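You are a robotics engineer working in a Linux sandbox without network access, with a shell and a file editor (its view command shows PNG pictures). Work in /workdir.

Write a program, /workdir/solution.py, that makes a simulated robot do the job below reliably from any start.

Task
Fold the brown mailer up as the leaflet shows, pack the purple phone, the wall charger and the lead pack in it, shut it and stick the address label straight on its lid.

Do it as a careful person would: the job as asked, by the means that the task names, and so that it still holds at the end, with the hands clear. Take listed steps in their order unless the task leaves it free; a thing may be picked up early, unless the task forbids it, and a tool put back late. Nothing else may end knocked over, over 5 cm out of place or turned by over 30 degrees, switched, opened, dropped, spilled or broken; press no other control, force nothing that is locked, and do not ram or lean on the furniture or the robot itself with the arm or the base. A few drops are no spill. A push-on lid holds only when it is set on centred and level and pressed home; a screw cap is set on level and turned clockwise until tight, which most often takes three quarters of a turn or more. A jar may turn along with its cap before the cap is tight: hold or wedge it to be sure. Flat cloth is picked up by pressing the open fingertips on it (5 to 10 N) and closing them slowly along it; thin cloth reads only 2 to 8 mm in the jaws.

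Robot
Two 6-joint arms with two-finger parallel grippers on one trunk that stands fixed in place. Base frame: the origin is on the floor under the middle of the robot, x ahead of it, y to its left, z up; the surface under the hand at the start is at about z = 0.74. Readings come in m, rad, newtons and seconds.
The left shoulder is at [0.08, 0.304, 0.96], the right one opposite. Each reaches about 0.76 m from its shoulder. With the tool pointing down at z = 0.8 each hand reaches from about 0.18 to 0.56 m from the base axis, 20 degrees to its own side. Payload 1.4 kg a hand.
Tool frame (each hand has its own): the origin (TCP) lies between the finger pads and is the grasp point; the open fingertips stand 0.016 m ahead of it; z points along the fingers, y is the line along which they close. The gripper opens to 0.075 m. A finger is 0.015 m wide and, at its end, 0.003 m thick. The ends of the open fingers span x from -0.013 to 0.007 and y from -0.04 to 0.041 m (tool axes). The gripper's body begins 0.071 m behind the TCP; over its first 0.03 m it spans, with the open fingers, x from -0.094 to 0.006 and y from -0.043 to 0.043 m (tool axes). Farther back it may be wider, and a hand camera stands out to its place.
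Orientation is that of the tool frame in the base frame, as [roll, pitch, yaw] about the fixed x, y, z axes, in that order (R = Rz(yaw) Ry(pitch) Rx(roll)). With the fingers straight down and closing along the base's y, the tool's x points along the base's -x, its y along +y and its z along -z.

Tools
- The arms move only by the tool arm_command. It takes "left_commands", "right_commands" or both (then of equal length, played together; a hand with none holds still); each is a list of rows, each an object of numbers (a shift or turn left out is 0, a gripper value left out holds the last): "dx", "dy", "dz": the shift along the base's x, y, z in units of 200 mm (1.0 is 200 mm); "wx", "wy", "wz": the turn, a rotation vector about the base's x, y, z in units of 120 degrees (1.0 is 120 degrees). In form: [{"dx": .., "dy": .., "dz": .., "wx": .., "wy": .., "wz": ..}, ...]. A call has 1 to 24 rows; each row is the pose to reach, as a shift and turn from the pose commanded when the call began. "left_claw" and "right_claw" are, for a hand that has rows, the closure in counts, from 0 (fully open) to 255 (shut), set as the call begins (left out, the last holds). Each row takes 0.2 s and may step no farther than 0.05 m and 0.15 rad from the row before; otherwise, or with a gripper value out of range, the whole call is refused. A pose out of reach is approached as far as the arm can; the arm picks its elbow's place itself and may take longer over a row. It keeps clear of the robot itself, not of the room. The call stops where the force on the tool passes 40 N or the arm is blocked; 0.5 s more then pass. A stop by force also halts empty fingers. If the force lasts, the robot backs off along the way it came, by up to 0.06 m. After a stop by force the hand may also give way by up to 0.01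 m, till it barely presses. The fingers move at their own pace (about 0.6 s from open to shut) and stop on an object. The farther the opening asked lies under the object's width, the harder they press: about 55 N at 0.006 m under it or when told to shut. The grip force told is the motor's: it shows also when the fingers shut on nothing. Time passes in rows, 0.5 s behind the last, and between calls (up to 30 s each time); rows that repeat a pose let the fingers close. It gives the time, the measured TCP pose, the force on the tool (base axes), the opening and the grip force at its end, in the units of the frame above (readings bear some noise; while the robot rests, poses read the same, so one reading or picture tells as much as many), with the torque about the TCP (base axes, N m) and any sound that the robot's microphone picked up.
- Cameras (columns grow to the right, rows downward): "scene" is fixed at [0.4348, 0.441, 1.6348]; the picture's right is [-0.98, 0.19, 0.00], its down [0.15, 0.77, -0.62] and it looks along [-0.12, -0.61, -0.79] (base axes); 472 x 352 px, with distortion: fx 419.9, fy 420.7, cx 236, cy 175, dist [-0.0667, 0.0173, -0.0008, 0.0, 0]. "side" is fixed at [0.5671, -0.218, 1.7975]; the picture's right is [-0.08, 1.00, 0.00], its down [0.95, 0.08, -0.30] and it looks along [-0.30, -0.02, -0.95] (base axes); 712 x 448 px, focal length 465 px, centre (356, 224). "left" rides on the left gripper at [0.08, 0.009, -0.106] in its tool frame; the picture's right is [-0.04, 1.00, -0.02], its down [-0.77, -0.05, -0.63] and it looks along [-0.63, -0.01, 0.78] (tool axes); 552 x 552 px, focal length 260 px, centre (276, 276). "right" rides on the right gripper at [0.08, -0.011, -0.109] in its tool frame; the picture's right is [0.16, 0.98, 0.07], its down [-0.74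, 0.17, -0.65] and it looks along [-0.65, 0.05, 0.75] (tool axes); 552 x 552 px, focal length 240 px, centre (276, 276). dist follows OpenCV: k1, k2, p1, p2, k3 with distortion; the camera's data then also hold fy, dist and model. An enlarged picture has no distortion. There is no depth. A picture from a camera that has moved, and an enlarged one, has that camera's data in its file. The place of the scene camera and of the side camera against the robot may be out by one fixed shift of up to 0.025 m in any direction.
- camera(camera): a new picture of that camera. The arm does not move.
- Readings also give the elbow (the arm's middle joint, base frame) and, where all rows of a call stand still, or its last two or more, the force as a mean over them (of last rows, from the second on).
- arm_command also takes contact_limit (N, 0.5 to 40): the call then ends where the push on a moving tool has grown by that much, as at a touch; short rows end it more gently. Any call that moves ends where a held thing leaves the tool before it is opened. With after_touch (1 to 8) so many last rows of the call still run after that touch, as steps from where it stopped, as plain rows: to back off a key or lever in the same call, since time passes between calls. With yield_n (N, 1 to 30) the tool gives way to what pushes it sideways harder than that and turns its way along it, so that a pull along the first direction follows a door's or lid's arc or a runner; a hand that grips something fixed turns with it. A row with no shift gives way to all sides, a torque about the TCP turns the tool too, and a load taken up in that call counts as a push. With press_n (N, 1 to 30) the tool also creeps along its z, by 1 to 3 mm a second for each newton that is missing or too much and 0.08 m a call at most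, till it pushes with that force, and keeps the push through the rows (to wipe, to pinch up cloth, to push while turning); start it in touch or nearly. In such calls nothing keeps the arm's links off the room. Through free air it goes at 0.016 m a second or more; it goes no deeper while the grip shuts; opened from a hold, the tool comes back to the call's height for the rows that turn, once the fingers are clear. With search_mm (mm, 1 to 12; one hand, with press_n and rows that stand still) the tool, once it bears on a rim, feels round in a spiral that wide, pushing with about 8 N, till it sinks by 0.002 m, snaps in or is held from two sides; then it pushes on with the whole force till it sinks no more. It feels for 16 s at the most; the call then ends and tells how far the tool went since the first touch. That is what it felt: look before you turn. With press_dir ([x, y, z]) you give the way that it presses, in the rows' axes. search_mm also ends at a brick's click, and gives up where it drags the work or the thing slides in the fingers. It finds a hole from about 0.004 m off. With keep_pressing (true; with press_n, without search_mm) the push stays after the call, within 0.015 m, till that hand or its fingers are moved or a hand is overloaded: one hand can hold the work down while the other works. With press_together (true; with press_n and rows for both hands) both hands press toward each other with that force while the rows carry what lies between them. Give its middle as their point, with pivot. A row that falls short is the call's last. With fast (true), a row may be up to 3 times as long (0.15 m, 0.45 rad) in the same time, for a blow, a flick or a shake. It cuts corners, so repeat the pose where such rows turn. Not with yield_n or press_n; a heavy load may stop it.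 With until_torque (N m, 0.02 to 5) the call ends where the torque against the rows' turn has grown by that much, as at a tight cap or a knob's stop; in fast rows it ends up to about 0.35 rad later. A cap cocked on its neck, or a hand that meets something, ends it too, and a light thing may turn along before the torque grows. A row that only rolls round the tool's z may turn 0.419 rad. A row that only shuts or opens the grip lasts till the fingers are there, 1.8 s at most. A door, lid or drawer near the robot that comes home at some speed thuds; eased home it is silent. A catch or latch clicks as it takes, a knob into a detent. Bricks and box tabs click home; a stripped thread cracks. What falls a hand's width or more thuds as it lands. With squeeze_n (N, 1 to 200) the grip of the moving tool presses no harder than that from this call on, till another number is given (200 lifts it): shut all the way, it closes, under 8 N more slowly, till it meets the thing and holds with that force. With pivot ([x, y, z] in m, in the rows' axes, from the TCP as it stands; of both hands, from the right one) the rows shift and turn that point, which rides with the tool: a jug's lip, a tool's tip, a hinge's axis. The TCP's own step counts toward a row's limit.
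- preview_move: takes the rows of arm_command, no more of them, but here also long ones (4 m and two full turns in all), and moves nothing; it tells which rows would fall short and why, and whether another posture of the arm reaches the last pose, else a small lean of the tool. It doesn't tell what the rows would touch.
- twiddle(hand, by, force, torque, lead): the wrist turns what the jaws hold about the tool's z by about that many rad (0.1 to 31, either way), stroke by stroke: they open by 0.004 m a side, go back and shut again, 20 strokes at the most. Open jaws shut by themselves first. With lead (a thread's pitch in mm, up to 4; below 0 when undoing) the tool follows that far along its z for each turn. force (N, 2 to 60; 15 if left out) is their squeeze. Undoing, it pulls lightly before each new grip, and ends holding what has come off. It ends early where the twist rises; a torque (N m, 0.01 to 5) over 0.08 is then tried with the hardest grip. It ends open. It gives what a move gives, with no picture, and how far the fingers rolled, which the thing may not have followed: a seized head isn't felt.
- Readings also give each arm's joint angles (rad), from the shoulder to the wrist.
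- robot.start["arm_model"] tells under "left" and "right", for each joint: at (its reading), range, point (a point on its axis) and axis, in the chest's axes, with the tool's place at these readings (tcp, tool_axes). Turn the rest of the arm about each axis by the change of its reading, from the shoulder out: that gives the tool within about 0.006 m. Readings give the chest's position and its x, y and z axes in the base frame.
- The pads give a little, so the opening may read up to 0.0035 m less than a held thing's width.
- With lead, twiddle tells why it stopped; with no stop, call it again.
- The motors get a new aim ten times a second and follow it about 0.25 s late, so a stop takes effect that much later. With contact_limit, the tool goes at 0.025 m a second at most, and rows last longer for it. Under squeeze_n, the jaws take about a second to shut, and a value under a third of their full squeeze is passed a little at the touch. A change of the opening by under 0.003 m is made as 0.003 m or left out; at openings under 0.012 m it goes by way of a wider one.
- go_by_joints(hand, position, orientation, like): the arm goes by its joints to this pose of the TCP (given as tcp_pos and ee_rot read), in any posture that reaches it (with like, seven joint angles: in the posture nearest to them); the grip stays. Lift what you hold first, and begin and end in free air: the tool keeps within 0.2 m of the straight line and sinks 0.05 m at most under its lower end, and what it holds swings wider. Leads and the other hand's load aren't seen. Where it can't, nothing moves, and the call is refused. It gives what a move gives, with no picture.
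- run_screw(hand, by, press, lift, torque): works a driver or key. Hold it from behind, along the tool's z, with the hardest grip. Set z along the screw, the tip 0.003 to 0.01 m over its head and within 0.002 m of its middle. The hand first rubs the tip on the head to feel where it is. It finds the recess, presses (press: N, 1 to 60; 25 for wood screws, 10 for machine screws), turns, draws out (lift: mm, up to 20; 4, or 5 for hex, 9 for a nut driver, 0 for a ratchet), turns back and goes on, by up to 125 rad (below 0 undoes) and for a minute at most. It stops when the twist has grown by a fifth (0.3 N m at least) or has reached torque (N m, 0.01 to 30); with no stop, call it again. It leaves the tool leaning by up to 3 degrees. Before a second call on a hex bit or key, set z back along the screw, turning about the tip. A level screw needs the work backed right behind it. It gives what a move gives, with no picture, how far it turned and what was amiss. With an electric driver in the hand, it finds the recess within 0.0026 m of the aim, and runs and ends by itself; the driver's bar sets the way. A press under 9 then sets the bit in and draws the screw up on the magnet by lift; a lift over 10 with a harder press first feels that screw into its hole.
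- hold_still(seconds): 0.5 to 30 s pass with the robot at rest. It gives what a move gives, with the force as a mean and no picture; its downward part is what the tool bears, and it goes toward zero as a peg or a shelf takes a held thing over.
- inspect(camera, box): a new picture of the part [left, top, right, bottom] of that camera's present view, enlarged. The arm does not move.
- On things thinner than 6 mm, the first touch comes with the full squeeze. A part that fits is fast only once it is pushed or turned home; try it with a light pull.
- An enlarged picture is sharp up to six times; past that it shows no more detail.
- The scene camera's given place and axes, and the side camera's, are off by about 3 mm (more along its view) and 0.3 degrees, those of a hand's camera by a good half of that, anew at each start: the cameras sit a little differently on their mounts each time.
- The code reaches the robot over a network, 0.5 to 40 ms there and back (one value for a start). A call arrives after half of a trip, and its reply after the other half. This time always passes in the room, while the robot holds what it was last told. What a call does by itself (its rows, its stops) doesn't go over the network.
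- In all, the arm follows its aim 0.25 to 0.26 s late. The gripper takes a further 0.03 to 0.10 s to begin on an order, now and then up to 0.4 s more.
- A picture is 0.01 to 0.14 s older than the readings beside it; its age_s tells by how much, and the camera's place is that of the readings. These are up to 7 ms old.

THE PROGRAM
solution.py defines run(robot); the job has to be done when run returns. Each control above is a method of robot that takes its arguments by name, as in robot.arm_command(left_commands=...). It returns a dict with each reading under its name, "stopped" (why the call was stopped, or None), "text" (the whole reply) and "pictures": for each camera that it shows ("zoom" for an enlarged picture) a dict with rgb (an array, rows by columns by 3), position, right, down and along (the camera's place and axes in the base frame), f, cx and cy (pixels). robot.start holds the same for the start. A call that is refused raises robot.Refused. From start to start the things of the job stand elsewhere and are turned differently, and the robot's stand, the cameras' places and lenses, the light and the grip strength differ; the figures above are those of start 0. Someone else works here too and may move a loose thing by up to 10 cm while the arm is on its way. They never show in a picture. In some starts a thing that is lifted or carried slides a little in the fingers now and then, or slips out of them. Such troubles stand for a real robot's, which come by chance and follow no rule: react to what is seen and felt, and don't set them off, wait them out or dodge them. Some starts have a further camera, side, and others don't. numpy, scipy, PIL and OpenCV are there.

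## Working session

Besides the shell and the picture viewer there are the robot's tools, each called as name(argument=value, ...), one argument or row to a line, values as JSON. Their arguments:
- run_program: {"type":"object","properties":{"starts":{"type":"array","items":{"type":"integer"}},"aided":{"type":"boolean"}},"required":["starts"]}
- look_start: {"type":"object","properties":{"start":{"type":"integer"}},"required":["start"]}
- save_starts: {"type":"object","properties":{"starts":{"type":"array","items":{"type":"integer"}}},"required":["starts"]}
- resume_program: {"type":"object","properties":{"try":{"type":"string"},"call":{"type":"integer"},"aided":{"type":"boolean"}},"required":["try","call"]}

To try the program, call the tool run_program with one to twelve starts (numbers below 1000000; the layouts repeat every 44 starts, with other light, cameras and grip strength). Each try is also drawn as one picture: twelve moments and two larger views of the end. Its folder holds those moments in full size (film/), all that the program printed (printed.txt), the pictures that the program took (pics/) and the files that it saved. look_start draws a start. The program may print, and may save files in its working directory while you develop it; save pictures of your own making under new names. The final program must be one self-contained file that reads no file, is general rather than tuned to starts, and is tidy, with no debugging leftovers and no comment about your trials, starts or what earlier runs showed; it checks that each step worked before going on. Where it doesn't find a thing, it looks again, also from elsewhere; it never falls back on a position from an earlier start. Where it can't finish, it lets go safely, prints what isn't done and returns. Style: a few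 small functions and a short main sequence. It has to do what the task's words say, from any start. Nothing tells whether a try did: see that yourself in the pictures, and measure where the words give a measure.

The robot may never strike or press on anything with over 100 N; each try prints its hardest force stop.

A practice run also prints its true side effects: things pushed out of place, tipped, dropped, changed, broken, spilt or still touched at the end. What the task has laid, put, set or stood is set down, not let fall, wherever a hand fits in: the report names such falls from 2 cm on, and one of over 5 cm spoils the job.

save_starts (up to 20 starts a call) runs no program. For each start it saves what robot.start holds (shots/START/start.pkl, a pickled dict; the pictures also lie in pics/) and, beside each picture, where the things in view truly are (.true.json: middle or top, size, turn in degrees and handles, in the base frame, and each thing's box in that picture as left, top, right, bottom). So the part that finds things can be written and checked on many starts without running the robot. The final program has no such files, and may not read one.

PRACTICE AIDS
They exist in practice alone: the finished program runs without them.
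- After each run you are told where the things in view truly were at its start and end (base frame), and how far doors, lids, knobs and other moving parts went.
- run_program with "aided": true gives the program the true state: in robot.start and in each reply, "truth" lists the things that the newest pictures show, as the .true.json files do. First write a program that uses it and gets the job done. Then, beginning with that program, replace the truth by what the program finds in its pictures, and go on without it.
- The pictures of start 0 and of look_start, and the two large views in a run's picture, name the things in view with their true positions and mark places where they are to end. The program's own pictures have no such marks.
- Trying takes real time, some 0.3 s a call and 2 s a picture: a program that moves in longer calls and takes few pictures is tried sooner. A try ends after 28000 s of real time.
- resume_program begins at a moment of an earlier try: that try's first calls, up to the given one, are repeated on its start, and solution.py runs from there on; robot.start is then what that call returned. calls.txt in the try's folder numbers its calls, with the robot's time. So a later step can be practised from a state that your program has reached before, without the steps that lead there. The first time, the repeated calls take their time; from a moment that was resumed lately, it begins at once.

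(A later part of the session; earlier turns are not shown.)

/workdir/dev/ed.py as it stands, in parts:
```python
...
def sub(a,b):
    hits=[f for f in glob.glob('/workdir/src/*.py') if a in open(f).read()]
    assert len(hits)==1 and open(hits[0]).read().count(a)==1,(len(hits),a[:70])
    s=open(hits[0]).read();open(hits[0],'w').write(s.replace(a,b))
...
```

```bash
cd /workdir && ls && ls src && wc -l src/* && ./show roll_in rock_again fold_side 2>&1 | head -150; grep -n "ROCKING\|ROLLING" src/*
```

```text
build
dev
do
last
old
pics
pics.sh
py
runs
shots
show
solution.py
src
start0
steps
sum
1_geometry.py
2_arms.py
3_cameras.py
4_mailer.py
5_survey.py
6_bench.py
7_poses.py
8_planning.py
90_things.py
91_walls.py
92_lid.py
93_main.py
   110 src/1_geometry.py
   320 src/2_arms.py
   133 src/3_cameras.py
   215 src/4_mailer.py
   154 src/5_survey.py
   192 src/6_bench.py
   132 src/7_poses.py
   102 src/8_planning.py
   262 src/90_things.py
   307 src/91_walls.py
   183 src/92_lid.py
    58 src/93_main.py
  2168 total
def roll_in(bench, side, stops):
    """Brings the inner wall down to the outer one, and rocks both in a loose grip till the tabs find their slots."""
    arm = bench.arm(side)
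    for gap, point, lean, force in stops + ROCKING:
        bench.work({arm: [(roller(side, point, lean, 0, 41), down(force))]}, speed=30, settle=3, gap=gap)
    bench.release(arm, retreat=0)
    bench.work({arm: [roller(side, (88, 0, 90), 0)]})
    bench.measure(side, outer=(90, 50), top=(90, 50), inner=(90, 55))
    require(bench.box.is_rolled(side), f"the {arm.name} side wall does not stay rolled in")

def rock_again(bench, side):
    """For a side wall that is rolled, but whose tabs stand beside their slots."""
    hold(bench, -side, bench.arm(side).name + " flap")
    bench.go(bench.arm(side), bench.box.pose @ roller(side, (88, 0, 90), 0), 30)
    roll_in(bench, side, [(30, (88, 2, 28), 0, 0)])

src/91_walls.py:159:ROLLING = [(50, (72, 2, 46), 0, 2), (50, (73, 5, 31), 0, 2.5), (35, (78, 5, 28), -3, 1.5), (27, (81, 5, 26), -5, 1)]
src/91_walls.py:160:ROCKING = [(17, (86, 2, 25), -5, 0), (8.2, (89, 2, 28), -3, 0), (8.2, (90, 2, 28), -10, 0), (8.2, (90, 2, 25), -10, 5),
src/91_walls.py:248:    for gap, point, lean, force in stops + ROCKING:
src/91_walls.py:285:        roll_in(bench, -1, ROLLING)
src/91_walls.py:297:        roll_in(bench, 1, ROLLING)
```

```bash
cd /workdir && cat dev/x1.py; cat do; cat sum; cat last
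```

```text
G.verbose=False;arm=bench.left;side=-1
def rep(n):
    for c in('left','scene'):bench.cameras.look(c)
    P=inv(tpose())@arm.pose
    print(n,wall(side),f'g{arm.gap:.1f}/{arm.squeeze:.0f} p{fmt(P[:3,3])} y',np.round(np.degrees(P[:3,1]))[1:])
bench.go(arm,bench.box.pose@roller(side,(88,0,90),0),30);rep('start')
for gap,pt,lean,f in [(30,(88,2,28),0,0),(17,(88,2,28),0,0),(8.2,(88,2,28),0,0),(8.2,(88,2,28),-5,0),(8.2,(94,2,28),-5,0),(8.2,(100,2,28),0,2),(8.2,(88,2,28),5,2),(8.2,(82,2,28),5,2),(17,(88,2,28),0,0),(17,(100,2,28),0,2)]:
    bench.work({arm:[(roller(side,pt,lean,0,41),down(f))]},speed=30,settle=3,gap=gap);rep((gap,pt[0],lean,f))
#!/bin/bash
# usage: ./do "step;step args" [quiet]   builds and makes solution.py a runner of these steps
/workdir/build
cat > /workdir/solution.py <<F
import sys;sys.path.insert(0,'/workdir/dev')
import harness
def run(robot):
    harness.G.cheat=$([ -z "$2" ] && echo False || echo True)
    harness.G.peek="$3".split()
    harness.steps(robot,"""$1""")
F
#!/bin/bash
/workdir/last | sed -E 's/(raise_fron|raise_back|fold_left_|fold_right|place_for_|fold_wings|fold_tuck|shut_lid|stick_labe)#/\1~/g; s/raise_fron~/F/g; s/raise_back~/B/g; s/fold_left_~/L/g; s/fold_right~/R/g; s/place_for_~/p/g; s/fold_wings~/W/g; s/fold_tuck~/T/g; s/shut_lid~/S/g; s/stick_labe~/lab/g' | awk '{k=$0; gsub(/[0-9]+/,"",k); if(/^##/)delete c; if(c[k]++<2 || /^##|^END/)print}' | cut -c1-200
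#!/bin/bash
# usage: ./last            summary of the newest run(s);  ./last START FROM TO [runno]  all lines of calls FROM..TO
n=$(ls -d /workdir/runs/* | tail -1 | sed 's/_start.*//'); [ -n "$4" ] && n=/workdir/runs/$4
if [ -z "$1" ]; then for d in ${n}_*; do echo "## ${d##*/}: $(grep '^==' $d/log.txt | awk '{printf "%s%s ",substr($3,1,10),$2}' | sed 's/calibrate_.*plan_spots/prep/')"; grep -vE '^(#|==|cal|resumed)|left the tool|stops so far|heard: click|^MOVED' $d/log.txt | sed -E "s, \(the readings are.*,,; s,out of reach. approached as far as the arm can: row [0-9]+ ,,; s,TROUBLE in,T,; s,Trouble: ,," | grep -vE "^  . (reach|stopped)" | cut -c1-150; grep CHEAT $d/log.txt|cut -c1-150; done
else awk -v a=$2 -v b=$3 '/^#/{c=substr($1,2)+0} c>=a&&c<=b' ${n}_start$1*/log.txt | grep -v ' moved [pwl]' | sed -E 's,^(#[0-9]+) [a-z_]*/,\1 ,; s/ +/ /g; s/; the commanded pose.*//' | cut -c1-170; fi
```

```bash
cd /workdir && cat src/91_walls.py
```

```text
# ---------------------------------------------------------------- front and back wall

def lift_front_edge(bench, tilt):
    """Wedges the front wall between the fingertips, crease to edge, and rolls it up off the table."""
    arm = bench.right
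    bench.stand_by(bench.left)
    bench.approach({arm: edge_grip(40)}, 75)
    start = bench.box.angle("front")
    bench.work({arm: [edge_grip(8, tilt)]})
    bench.work({arm: [edge_grip(2, tilt), (edge_grip(0, tilt), down(15))]}, speed=20)
    first, last = (64, 60.7) if start < 4 else [58 * cos(start)] * 2
    for gap in sorted({64, first}, reverse=True):
        bench.grip(gap, arm)
    bench.work({arm: [(edge_grip(-1, tilt + 3), down(15))]}, speed=25, settle=0)
    bench.work({arm: [(edge_grip(-1, a), down(15)) for a in (9, 20, 30, 43)]}, speed=40, settle=14, gap=last)
    bench.grip(75, arm)
    bench.work({arm: [(edge_grip(-1, 30), down(8)), (edge_grip(-1, 15), down(8)), edge_grip(2), edge_grip(40)]})
    bench.measure(front=start + 15)


def crease_front_wall(bench):
    """Pushes the lifted wall upright while the left hand pins the base, then folds it far over, for it springs back."""
    left, arm = bench.arms
    bench.approach({arm: edge_grip(65), left: dab(-1, -55, 0, 50)}, 70)
    start = bench.box.angle("front")
    bench.grip(1, left)
    bench.work({left: [dab(-1, -55, 0, 10), (dab(-1, -55, 0, 3), down(9))]}, speed=50)
    bench.work({arm: [shift(z=40) @ edge_push(start, 70, 12), edge_push(start, 70, 12)]})
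    bench.work({arm: [(edge_push(angle, 70), 2 * Y_AXIS) for angle in np.linspace(start, 85, 6)]}, speed=30)
    for gap in (50, 30, 14, 0):
        bench.work({arm: [shift(z=4) @ edge_push(88, gap)]}, settle=0, gap=gap)
    bench.work({left: [dab(-1, -55, 0, 10), dab(-1, -75, 0, 70)]})
    bench.stand_by(left)
    bench.measure(front=90)
    require(bench.box.angle("front") > 60, "the front wall did not come up")
    steer(bench, "front crease", arm)
    bench.work({arm: [(front_twist(a), down(7)) for a in (105, 125, 145)]})
    flattened = shift(z=-3) @ turned_like(front_twist(145), front_twist(163))
    bench.work({arm: [(flattened, down(9))]}, settle=2, gap=7)
    bench.move({arm: [(arm.goal, arm.force * UP)]}, settle=16)
    bench.work({arm: [(front_twist(145), down(6))]})
    bench.grip(0, arm)
    bench.work({arm: [(front_twist(125), down(4)), (front_twist(110), down(4)), front_twist(90)]})
    bench.release(arm)
    bench.measure(front=86)


def raise_front_wall(bench):
    for tilt in (-1.2, -1.2, -2, -0.6, -1.6, -0.2, -2.7, -1.2, -1.2):
        if bench.box.angle("front") < 28:
            bring_blank(bench)
            lift_front_edge(bench, tilt)
    require(bench.box.angle("front") > 20, "the front wall could not be lifted")
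    if bench.box.angle("front") < 70:
        crease_front_wall(bench)
    require(bench.box.angle("front") >= 70, "the front wall does not stand")


def steer(bench, spot, *arms):
    """Slides the mailer to a spot with the hands that hold it."""
    for _ in range(2):
        if apart(bench.box.pose, bench.spots[spot]) > 12:
            motion = bench.spots[spot] @ inv(bench.box.pose)
            bench.move({arm: [shift(z=3) @ arm.goal, shift(z=3) @ motion @ arm.goal, (motion @ arm.goal, down(1.2))]
                        for arm in arms}, 50, settle=2)
            bench.box.pose = bench.spots[spot]
            bench.measure()


def retrieve(bench, spot):
    """Brings back a mailer that has got out of place, by its front wall and with whichever hand reaches that best."""
    def merit(way):
        poses = [shift(z=z) @ between(bench.box.pose, bench.spots[spot], t) for t, z in ((0, 45), (0, 0), (0.5, 0), (1, 0))]
        return min(bench.ease(way[0], pose @ way[1], 40) for pose in poses)

    grips = [fold("front", bench.box.angle("front")) @ pinch(x, -100, toward, camera)
             for x, toward, camera in product((-30, 30), (-50, -70, -90, -110, -130), (-90, 90))]
    arm, grip = max(product(bench.arms, grips), key=merit)
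    bench.stand_by(**ASIDE)
    bench.approach({arm: shift(z=45) @ grip}, 40)
    bench.work({arm: [grip]})
    bench.grip_card(arm)
    steer(bench, spot, arm)
    bench.release(arm)
    bench.stand_by(arm)


def hold(bench, side, spot):
    """One hand pinches the front wall, takes the mailer to a spot and keeps it down there."""
    arm = bench.arm(side)
    if bench.holder is not arm:
        if bench.holder:
            bench.release(bench.holder)
        wall = front_hold(side, bench.box.angle("front"))
        if min(bench.ease(arm, bench.box.pose @ pose, 40) for pose in (above(wall), wall)) < -2:
            retrieve(bench, spot)
        bench.approach({arm: above(wall)}, 40)
        bench.work({arm: [wall]})
        bench.grip_card(arm)
        bench.holder = arm
    elif apart(bench.box.pose, bench.spots[spot]) < 12:
        return
    bench.box.pose = bench.spots[spot]
    bench.work({arm: [front_hold(side)]}, speed=50, settle=2)
    bench.work({arm: [(front_hold(side), down(12))]})
    bench.measure(front=87)
    require(apart(bench.box.pose, bench.spots[spot]) < 45, "the mailer did not come along with the hand")


def lift_back_wall(bench):
    """Tips the blank up by its front wall, so that the left hand can take the back wall by its ear."""
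    left, right = bench.arms
    hold(bench, 1, "back lift")
    held = inv(bench.box.pose) @ right.goal
    ear = tipped(13) @ ear_hold(-1, 0, 20, -8)
    bench.go(left, bench.box.pose @ ear @ back(60), 60)
    bench.work({right: [tipped(4) @ held, tipped(13) @ held]})
    bench.work({left: [ear]})
    bench.grip_card(left)
    stops = ((10, 30, 25, 5), (5, 60, 18, 22), (0, 90, 0, 30))
    bench.work({right: [tipped(stop[0]) @ held for stop in stops],
                left: [(tipped(stop[0]) @ ear_hold(-1, *stop[1:]), down(4)) for stop in stops]}, speed=70)
    bench.measure(back=(88, 0))
    require(bench.box.angle("back") > 60, "the back wall did not come up")
    steer(bench, "back crease", left, right)
    bench.release(right)
    bench.stand_by(right)


def take_back_ear(bench, side):
    arm, wall = bench.arm(side), bench.box.angle("back")
    ear = turned_like(ear_hold(side, wall + 6, 0, 34), ear_hold(side, wall, bench.box.angle("back_ear", side), 34))
    bench.approach({arm: above(ear)}, 50)
    bench.work({arm: [ear]})
    bench.grip_card(arm)


def raise_back_wall(bench):
    left = bench.left
    if bench.box.angle("back") >= 72 or bench.box.angle("back_ear", -1) > 45:
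        return
    if bench.box.angle("back") < 35:
        lift_back_wall(bench)
    else:
        take_back_ear(bench, -1)
        steer(bench, "back crease", left)
    bench.work({left: [(ear_hold(-1, *stop), down(8)) for stop in ((110, -5), (135, -18), (153, -30))]}, settle=18)
    bench.work({left: [(ear_hold(-1, 135, -20), down(7)), (ear_hold(-1, 110, -15), down(4)), ear_hold(-1, 86, -12)]})
    bench.measure(-1, back=85, back_ear=-12, wing=-10)
    steer(bench, "back crease", left)
    bench.release(left)
    bench.measure()
    require(bench.box.angle("back") >= 72, "the back wall does not stand")


# ---------------------------------------------------------------- ears and side walls

# The fingers' gap, place, lean and force downward, step by step.
ROLLING = [(50, (72, 2, 46), 0, 2), (50, (73, 5, 31), 0, 2.5), (35, (78, 5, 28), -3, 1.5), (27, (81, 5, 26), -5, 1)]
ROCKING = [(17, (86, 2, 25), -5, 0), (8.2, (89, 2, 28), -3, 0), (8.2, (90, 2, 28), -10, 0), (8.2, (90, 2, 25), -10, 5),
           (8.2, (88, 2, 25), -3, 5), (13, (88, 2, 26), -3, 1)]


def fold_ear(bench, side, panel):
    arm = bench.arm(side)
    there, away = ear_sweep(side, 1 if panel == "back_ear" else -1)
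    for _ in range(3):
        if bench.box.angle(panel, side) >= 73:
            return
        bench.go(arm, bench.box.pose @ there[0], 1)
        bench.work({arm: there}, settle=18)
        bench.work({arm: away})
        bench.measure(side, **{panel: 85})
    require(bench.box.angle(panel, side) >= 73, f"a {arm.name} ear does not stay in")


def lean_lid_back(bench):
    """Gets the lid's wings out of the side wall's way."""
    if bench.box.angle("back") + bench.box.angle("lid") > 80:
        bench.go(bench.right, bench.box.pose @ lid_push(30), 1)
        bench.work({bench.right: [lid_push(angle) for angle in (0, -20, -38)]}, settle=8)
        bench.work({bench.right: [lid_push(10)]})
        bench.measure(lid=-17)


def lift_side_flap(bench, side, pivot):
    """Tilts the mailer to get the fingers under its side flap, stands that up and bends its upper half inward."""
    arm, holder = bench.arm(side), bench.holder
    held = inv(bench.box.pose) @ holder.goal
    bench.go(arm, bench.box.pose @ flap_entry(side)[0], 1)
    bench.work({holder: [turn(Y_AXIS, -7.5 * side, (-pivot * side, 0, 0)) @ held]})
    bench.work({arm: flap_entry(side)})
    bench.work({holder: [(fold("front", -5) @ held, down(12))]})
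    bench.work({arm: [under_flap(side, 28, 9, 5, 52), under_flap(side, 50, 7, 5, 35)]})
    bench.work({arm: [under_flap(side, 68, 6, 2, 28, 66), under_flap(side, 88, 8, 2, 25, 66)]}, speed=120, gap=66)
    bench.work({holder: [(fold("front", 4) @ held, down(12))],
                arm: [(under_flap(side, 90, *stop, 66), down(force))
                      for force, stop in enumerate([(14, 2, 22), (28, 1, 15), (38, 0, 8)])]})
    bench.work({holder: [(fold("front", 1) @ held, down(7))]})
    bench.measure(side, outer=(90, 0), top=(50, 0), inner=(20, 0))


def catch_side_wall(bench, side):
    """Stands up a side wall that has sprung open after it was rolled."""
    def behind(angle, off=0):
        return roller(side, apply(fold("outer", angle), (140, -5, -off)), np.clip(105 - angle, 20, 55), -56)

    arm, start = bench.arm(side), bench.box.angle("outer", side)
    bench.go(arm, bench.box.pose @ shift(30 * side, 0, 35) @ behind(start, 14), 56)
    bench.work({arm: [behind(start, 14)]})
    bench.work({arm: [(behind(angle), -2 * side * X_AXIS) for angle in np.linspace(start, 90, 5)]}, speed=40)
    bench.measure(side, outer=(88, start))


def raise_side_wall(bench, side, pivot):
    name = bench.arm(side).name
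    hold(bench, -side, name + " ears")
    if side > 0:
        lean_lid_back(bench)
    fold_ear(bench, side, "back_ear")
    fold_ear(bench, side, "front_ear")
    hold(bench, -side, name + " flap")
    if bench.box.roll(side) > 75:
        catch_side_wall(bench, side)
    else:
        lift_side_flap(bench, side, pivot)
    require(bench.box.angle("outer", side) > 70, f"the {name} side wall did not come up")


def hold_back_wall_upright(bench):
    """If the back wall leans out, its ear is in the left inner wall's way; if it leans in, its corner is."""
    right, twist = bench.right, 93
    steer(bench, "left roll", *bench.arms)
    bench.release(right)
    take_back_ear(bench, 1)
    for _ in range(4):
        upright = turned_like(ear_hold(1, twist, 0, 34), ear_hold(1, 87, 0, 34))
        bench.work({right: [(upright, down(5))]}, speed=30, settle=3)
        bench.measure(back=87)
        if 84.5 < bench.box.angle("back") < 89:
            break
        twist += np.clip(0.7 * (87 - bench.box.angle("back")), -5, 5)


def roll_in(bench, side, stops):
    """Brings the inner wall down to the outer one, and rocks both in a loose grip till the tabs find their slots."""
    arm = bench.arm(side)
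    for gap, point, lean, force in stops + ROCKING:
        bench.work({arm: [(roller(side, point, lean, 0, 41), down(force))]}, speed=30, settle=3, gap=gap)
    bench.release(arm, retreat=0)
    bench.work({arm: [roller(side, (88, 0, 90), 0)]})
    bench.measure(side, outer=(90, 50), top=(90, 50), inner=(90, 55))
    require(bench.box.is_rolled(side), f"the {arm.name} side wall does not stay rolled in")


def rock_again(bench, side):
    """For a side wall that is rolled, but whose tabs stand beside their slots."""
    hold(bench, -side, bench.arm(side).name + " flap")
    bench.go(bench.arm(side), bench.box.pose @ roller(side, (88, 0, 90), 0), 30)
    roll_in(bench, side, [(30, (88, 2, 28), 0, 0)])


def click_in(bench, side):
    """Presses on the rolled wall till its tabs click into the base."""
    arm = bench.arm(side)
    for y, force in ((-10, 8), (0, 11), (-25, 11), (-10, 13)):
        if bench.clicks < 2:
            bench.go(arm, bench.box.pose @ wall_press(side, y, 90), 1)
            bench.work({arm: [wall_press(side, y, 70)]}, settle=3)
            bench.work({arm: [(wall_press(side, y, 64), down(force))]}, speed=20, settle=2)
            bench.work({arm: [wall_press(side, y, 90)]})
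    require(bench.clicks, f"the {arm.name} side wall did not click in")
    bench.box.latched.append(side)
    bench.clicks = 0


def fold_left_side(bench):
    if -1 in bench.box.latched:
        return
    if bench.box.is_rolled(-1):
        rock_again(bench, -1)
    else:
        raise_side_wall(bench, -1, 219)
        hold_back_wall_upright(bench)
        roll_in(bench, -1, ROLLING)
    click_in(bench, -1)
    bench.release(bench.right)


def fold_right_side(bench):
    if 1 in bench.box.latched:
        return
    if bench.box.is_rolled(1):
        rock_again(bench, 1)
    else:
        raise_side_wall(bench, 1, 92)
        roll_in(bench, 1, ROLLING)
    click_in(bench, 1)
    bench.stand_by(bench.right)


def place_for_packing(bench):
    if bench.holder or apart(bench.box.pose, bench.spots["packing"]) > 40:
        hold(bench, -1, "packing")
        bench.release(bench.left)
```

```bash
cd /workdir && cat runs/110_*/log.txt | grep -v "^#" | cut -c1-220 | head -40; cat dev/rolls.py
```

```text
resumed 108_start338 trouble 380 0.21
start o89.6 t73.4 i104.4 tab 83.8 2.4 fe89.5 be89.5 g30.0/0 p-89 0 91 y [0. 0.]
(30, 88, 0, 0) o89.6 t73.4 i104.3 tab 83.7 2.4 fe89.5 be89.5 g30.0/0 p-88 3 30 y [ 0. -0.]
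(17, 88, 0, 0) o89.6 t73.4 i104.2 tab 83.6 2.4 fe89.5 be89.5 g16.9/0 p-87 3 30 y [ 0. -0.]
(8.2, 88, 0, 0) o89.6 t74.3 i103.4 tab 83.7 2.4 fe89.5 be89.5 g8.2/1 p-88 3 30 y [ 0. -0.]
(8.2, 88, -5, 0) o90.4 t73.1 i104.5 tab 83.6 2.4 fe90.9 be91.3 g8.9/6 p-88 3 29 y [-1.  4.]
  ! stopped in row 4 (left hand): the held thing left the tool; the commanded pose is now the measured one
(8.2, 94, -5, 0) o89.7 t77.5 i102.8 tab 86.4 2.0 fe89.5 be89.5 g8.4/1 p-90 4 30 y [1. 4.]
(8.2, 100, 0, 2) o89.6 t81.3 i99.0 tab 86.4 1.7 fe89.5 be89.5 g8.2/1 p-89 4 28 y [ 2. -2.]
(8.2, 88, 5, 2) o89.6 t81.7 i97.5 tab 85.2 1.7 fe89.5 be89.5 g8.6/3 p-87 3 28 y [ 1. -5.]
  ! stopped in row 4 (left hand): the held thing left the tool; the commanded pose is now the measured one
(8.2, 82, 5, 2) o89.6 t82.4 i96.9 tab 85.3 1.7 fe89.5 be89.5 g8.4/1 p-88 3 27 y [-0. -4.]
(17, 88, 0, 0) o89.6 t82.5 i96.8 tab 85.3 1.7 fe89.5 be89.5 g17.3/0 p-87 -1 25 y [ 0. -0.]
(17, 100, 0, 2) o89.6 t83.4 i97.0 tab 86.5 1.6 fe89.5 be89.5 g17.5/1 p-94 -1 25 y [ 1. -1.]
== #413 EXP 'x1' t588 [450 181 -91] 
import glob,re,sys
for f in sorted(glob.glob(f'/workdir/runs/{sys.argv[1]}*/log.txt')):
    s={};o='';last=None
    for l in open(f):
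        for k,v in re.findall(r'(\w+)=(-?\d+)',l):s[k]=v
        m=re.search(r'/(roll_in4|click_in8) .*\|([lr]) g(\d+)/(\d+)',l)
        if m:
            h=m.group(2)
            if h!=last and o:print(o);o=''
            if not o:o=f"{f.split('/')[-2].replace('_start','/')} {h} "
            last=h
            if int(m.group(3))<16:o+=f"{'c' if 'click' in m.group(1) else ''}{s.get(h+'t')}"+(f"({m.group(4)}N)" if 'roll' in m.group(1) and int(m.group(4))>9 else '')+' '
    if o:print(o)
```

```bash
cd /workdir && ./py - <<'E'
from ed import *
sub("""ROCKING = [(17, (86, 2, 25), -5, 0), (8.2, (89, 2, 28), -3, 0), (8.2, (90, 2, 28), -10, 0), (8.2, (90, 2, 25), -10, 5),
           (8.2, (88, 2, 25), -3, 5), (13, (88, 2, 26), -3, 1)]""",
"""ROCKING = [(17, (86, 2, 26), -5, 0), (8.2, (89, 2, 28), -3, 0), (8.2, (95, 2, 28), -5, 0), (8.2, (101, 2, 28), 0, 2),
           (8.2, (89, 2, 28), 4, 2), (15, (96, 2, 27), 0, 2)]""")
E
./do "fold_left_side;fold_right_side"; cat solution.py; ./py dev/rolls.py '10[5-9]'
```

```text
import sys;sys.path.insert(0,'/workdir/dev')
import harness
def run(robot):
    harness.G.cheat=False
    harness.G.peek="".split()
    harness.steps(robot,"""fold_left_side;fold_right_side""")
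105/106 r c89 
105/118 l c86 c86 c89 
105/233 l c88 
107/310 r c89 
107/317 l c76 c76 c76 c76 c76 c76 c76 c76 c76 c76 c76 c76 c76 c76 c76 c76 c86 c88 
107/318 l c86 c86 
107/318 r c90 
107/326 l c88 
107/326 r c89 
107/333 r c89 
107/338 l c74 c74 c74 c74 
108/338 l 74 74(29N) 74(30N) 74 74 c74 c74 c74 c74 
109/317 l 72 72(37N) 72(18N) 72 72 c51 c51 c48 c48 
```

resume_program(
  try="107_start338",
  call=265,
  aided=true,
)

```text
start 338: the program ran to its end; ended at 564 s after 114 calls; force stops 0; side effects: mailer right back ear is still touched; picture: runs/111_start338/film.png
truly, at the start (base frame, m): brown mailer middle [0.235, 0.097, 0.74], turned -80.0 degrees; purple phone middle [0.491, 0.331, 0.746], turned -79.0 degrees; brown mailer inside top [0.239, 0.098, 0.741], turned -80.0 degrees; wall charger middle [0.25, 0.412, 0.747], turned 158.0 degrees; lead pack middle [0.392, 0.44, 0.747], turned 106.0 degrees; address label middle [0.402, -0.199, 0.814], turned -60.0 degrees; brown mailer right outer wall middle [0.256, -0.023, 0.74], turned to -0.0 degrees (shut 90.0, open 0.0); brown mailer right wall top middle [0.262, -0.056, 0.74], turned to 0.0 degrees (shut 90.0, open 0.0); brown mailer right back ear middle [0.339, 0.001, 0.74], turned to 0.0 degrees (shut 90.0, open 0.0); brown mailer right inner wall middle [0.268, -0.088, 0.74], turned to 0.0 degrees (shut 90.0, open 0.0); brown mailer right front ear middle [0.171, -0.029, 0.74], turned to -0.0 degrees (shut 90.0, open 0.0); brown mailer back wall middle [0.321, 0.112, 0.74], turned to -0.0 degrees (shut 90.0, open 0.0); brown mailer right lid wing middle [0.425, 0.023, 0.74], turned to 0.0 degrees (shut 90.0, open 0.0); brown mailer front wall middle [0.15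, 0.082, 0.74], turned to -0.0 degrees (shut 90.0, open 0.0); brown mailer left inner wall middle [0.203, 0.282, 0.74], turned to 0.0 degrees (shut 90.0, open 0.0); brown mailer lid middle [0.406, 0.127, 0.74], turned to -0.0 degrees (shut 90.0, open 0.0)
truly, at the end (base frame, m): brown mailer middle [0.451, 0.187, 0.74], turned -91.0 degrees; purple phone middle [0.499, 0.46, 0.746], turned -138.0 degrees; brown mailer inside top [0.455, 0.187, 0.741], turned -91.0 degrees; wall charger middle [0.25, 0.413, 0.747], turned 157.0 degrees; lead pack middle [0.391, 0.44, 0.747], turned 106.0 degrees; address label middle [0.402, -0.199, 0.814], turned -60.0 degrees; brown mailer right back ear middle [0.507, 0.073, 0.769], turned to -0.9 degrees (shut 90.0, open 0.0); brown mailer left wall top middle [0.453, 0.276, 0.803], turned to 73.6 degrees (shut 90.0, open 0.0); brown mailer right lid wing middle [0.512, 0.08, 0.858], turned to -0.3 degrees (shut 90.0, open 0.0); brown mailer left inner wall middle [0.453, 0.272, 0.773], turned to 104.1 degrees (shut 90.0, open 0.0); brown mailer right outer wall middle [0.449, 0.065, 0.74], turned to 0.6 degrees (shut 90.0, open 0.0); brown mailer left outer wall middle [0.453, 0.278, 0.771], turned to 89.6 degrees (shut 90.0, open 0.0); brown mailer left lid wing middle [0.52, 0.291, 0.858], turned to -8.0 degrees (shut 90.0, open 0.0); brown mailer left front ear middle [0.42, 0.276, 0.771], turned to 89.5 degrees (shut 90.0, open 0.0); brown mailer right wall top middle [0.448, 0.032, 0.741], turned to 1.2 degrees (shut 90.0, open 0.0); brown mailer left back ear middle [0.486, 0.275, 0.771], turned to 89.5 degrees (shut 90.0, open 0.0)
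truly, parts that move: brown mailer right outer wall turns from 90 (shut) to 0 (open) degrees: -0 at the start, -0 to 1.9 on the way, 0.6 at the end; brown mailer right wall top turns from 90 (shut) to 0 (open) degrees: 0 at the start, 0 to 2.5 on the way, 1.2 at the end; brown mailer right back ear turns from 90 (shut) to 0 (open) degrees: 0 at the start, -4.9 to 0.3 on the way, -0.9 at the end; brown mailer right inner wall turns from 90 (shut) to 0 (open) degrees: 0 at the start, -0.1 to 2 on the way, 1.2 at the end; brown mailer right front ear turns from 90 (shut) to 0 (open) degrees: -0 at the start, -1.2 to -0 on the way, -1.1 at the end; brown mailer back wall turns from 90 (shut) to 0 (open) degrees: -0 at the start, -0 to 82.2 on the way, 70.7 at the end; brown mailer right lid wing turns from 90 (shut) to 0 (open) degrees: 0 at the start, -0.4 to 1.4 on the way, -0.3 at the end; brown mailer front wall turns from 90 (shut) to 0 (open) degrees: -0 at the start, -0 to 91.9 on the way, 85.9 at the end
```

resume_program(
  try="107_start317",
  call=326,
  aided=true,
)

```text
start 317: the program ran to its end; ended at 595 s after 110 calls; force stops 0; side effects: mailer right back ear is still touched; picture: runs/112_start317/film.png
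truly, at the start (base frame, m): brown mailer middle [0.357, 0.018, 0.745], turned -107.0 degrees; purple phone middle [0.411, 0.258, 0.753], turned -94.0 degrees; brown mailer inside top [0.361, 0.017, 0.746], turned -107.0 degrees; wall charger middle [0.671, 0.123, 0.752], turned 64.0 degrees; lead pack middle [0.581, 0.159, 0.752], turned -170.0 degrees; address label middle [0.462, -0.362, 0.819], turned -66.0 degrees; brown mailer right wall top middle [0.311, -0.13, 0.745], turned to -0.0 degrees (shut 90.0, open 0.0); brown mailer right outer wall middle [0.321, -0.098, 0.745], turned to -0.0 degrees (shut 90.0, open 0.0); brown mailer right inner wall middle [0.301, -0.161, 0.745], turned to -0.0 degrees (shut 90.0, open 0.0); brown mailer right front ear middle [0.242, -0.064, 0.745], turned to -0.0 degrees (shut 90.0, open 0.0); brown mailer right back ear middle [0.405, -0.115, 0.745], turned to -0.0 degrees (shut 90.0, open 0.0); brown mailer front wall middle [0.274, 0.044, 0.745], turned to 0.0 degrees (shut 90.0, open 0.0); brown mailer back wall middle [0.44, -0.007, 0.745], turned to -0.0 degrees (shut 90.0, open 0.0); brown mailer right lid wing middle [0.492, -0.134, 0.745], turned to 0.0 degrees (shut 90.0, open 0.0); brown mailer lid middle [0.522, -0.033, 0.745], turned to -0.0 degrees (shut 90.0, open 0.0); label feeder middle [0.499, -0.346, 0.782], turned -66.0 degrees
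truly, at the end (base frame, m): brown mailer middle [0.389, 0.05, 0.745], turned -87.0 degrees; purple phone middle [0.276, -0.29, 0.752], turned -164.0 degrees; brown mailer inside top [0.393, 0.051, 0.746], turned -87.0 degrees; wall charger middle [0.364, 0.318, 0.752], turned 165.0 degrees; lead pack middle [0.514, 0.267, 0.752], turned 164.0 degrees; address label middle [0.462, -0.362, 0.819], turned -66.0 degrees; brown mailer right back ear middle [0.454, -0.059, 0.775], turned to -2.3 degrees (shut 90.0, open 0.0); brown mailer left wall top middle [0.384, 0.139, 0.808], turned to 73.7 degrees (shut 90.0, open 0.0); brown mailer right lid wing middle [0.457, -0.052, 0.863], turned to -0.9 degrees (shut 90.0, open 0.0); brown mailer left inner wall middle [0.385, 0.135, 0.778], turned to 103.3 degrees (shut 90.0, open 0.0); brown mailer left outer wall middle [0.384, 0.141, 0.777], turned to 89.6 degrees (shut 90.0, open 0.0); brown mailer right outer wall middle [0.396, -0.071, 0.746], turned to 0.6 degrees (shut 90.0, open 0.0); brown mailer left front ear middle [0.351, 0.137, 0.777], turned to 89.5 degrees (shut 90.0, open 0.0); brown mailer left lid wing middle [0.449, 0.159, 0.863], turned to -7.1 degrees (shut 90.0, open 0.0); brown mailer right wall top middle [0.398, -0.105, 0.746], turned to 1.2 degrees (shut 90.0, open 0.0); brown mailer left back ear middle [0.417, 0.141, 0.776], turned to 89.5 degrees (shut 90.0, open 0.0)
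truly, parts that move: brown mailer right wall top turns from 90 (shut) to 0 (open) degrees: -0 at the start, -0 to 2.3 on the way, 1.2 at the end; brown mailer right outer wall turns from 90 (shut) to 0 (open) degrees: -0 at the start, -0 to 1.9 on the way, 0.6 at the end; brown mailer right inner wall turns from 90 (shut) to 0 (open) degrees: -0 at the start, -0 to 2 on the way, 1.2 at the end; brown mailer right front ear turns from 90 (shut) to 0 (open) degrees: -0 at the start, -1.2 to -0 on the way, -1.2 at the end; brown mailer right back ear turns from 90 (shut) to 0 (open) degrees: -0 at the start, -5.6 to 0.1 on the way, -2.3 at the end; brown mailer front wall turns from 90 (shut) to 0 (open) degrees: 0 at the start, 0 to 91.9 on the way, 85.9 at the end; brown mailer back wall turns from 90 (shut) to 0 (open) degrees: -0 at the start, -0 to 82.6 on the way, 68.6 at the end; brown mailer right lid wing turns from 90 (shut) to 0 (open) degrees: 0 at the start, -1 to 1.3 on the way, -0.9 at the end
```

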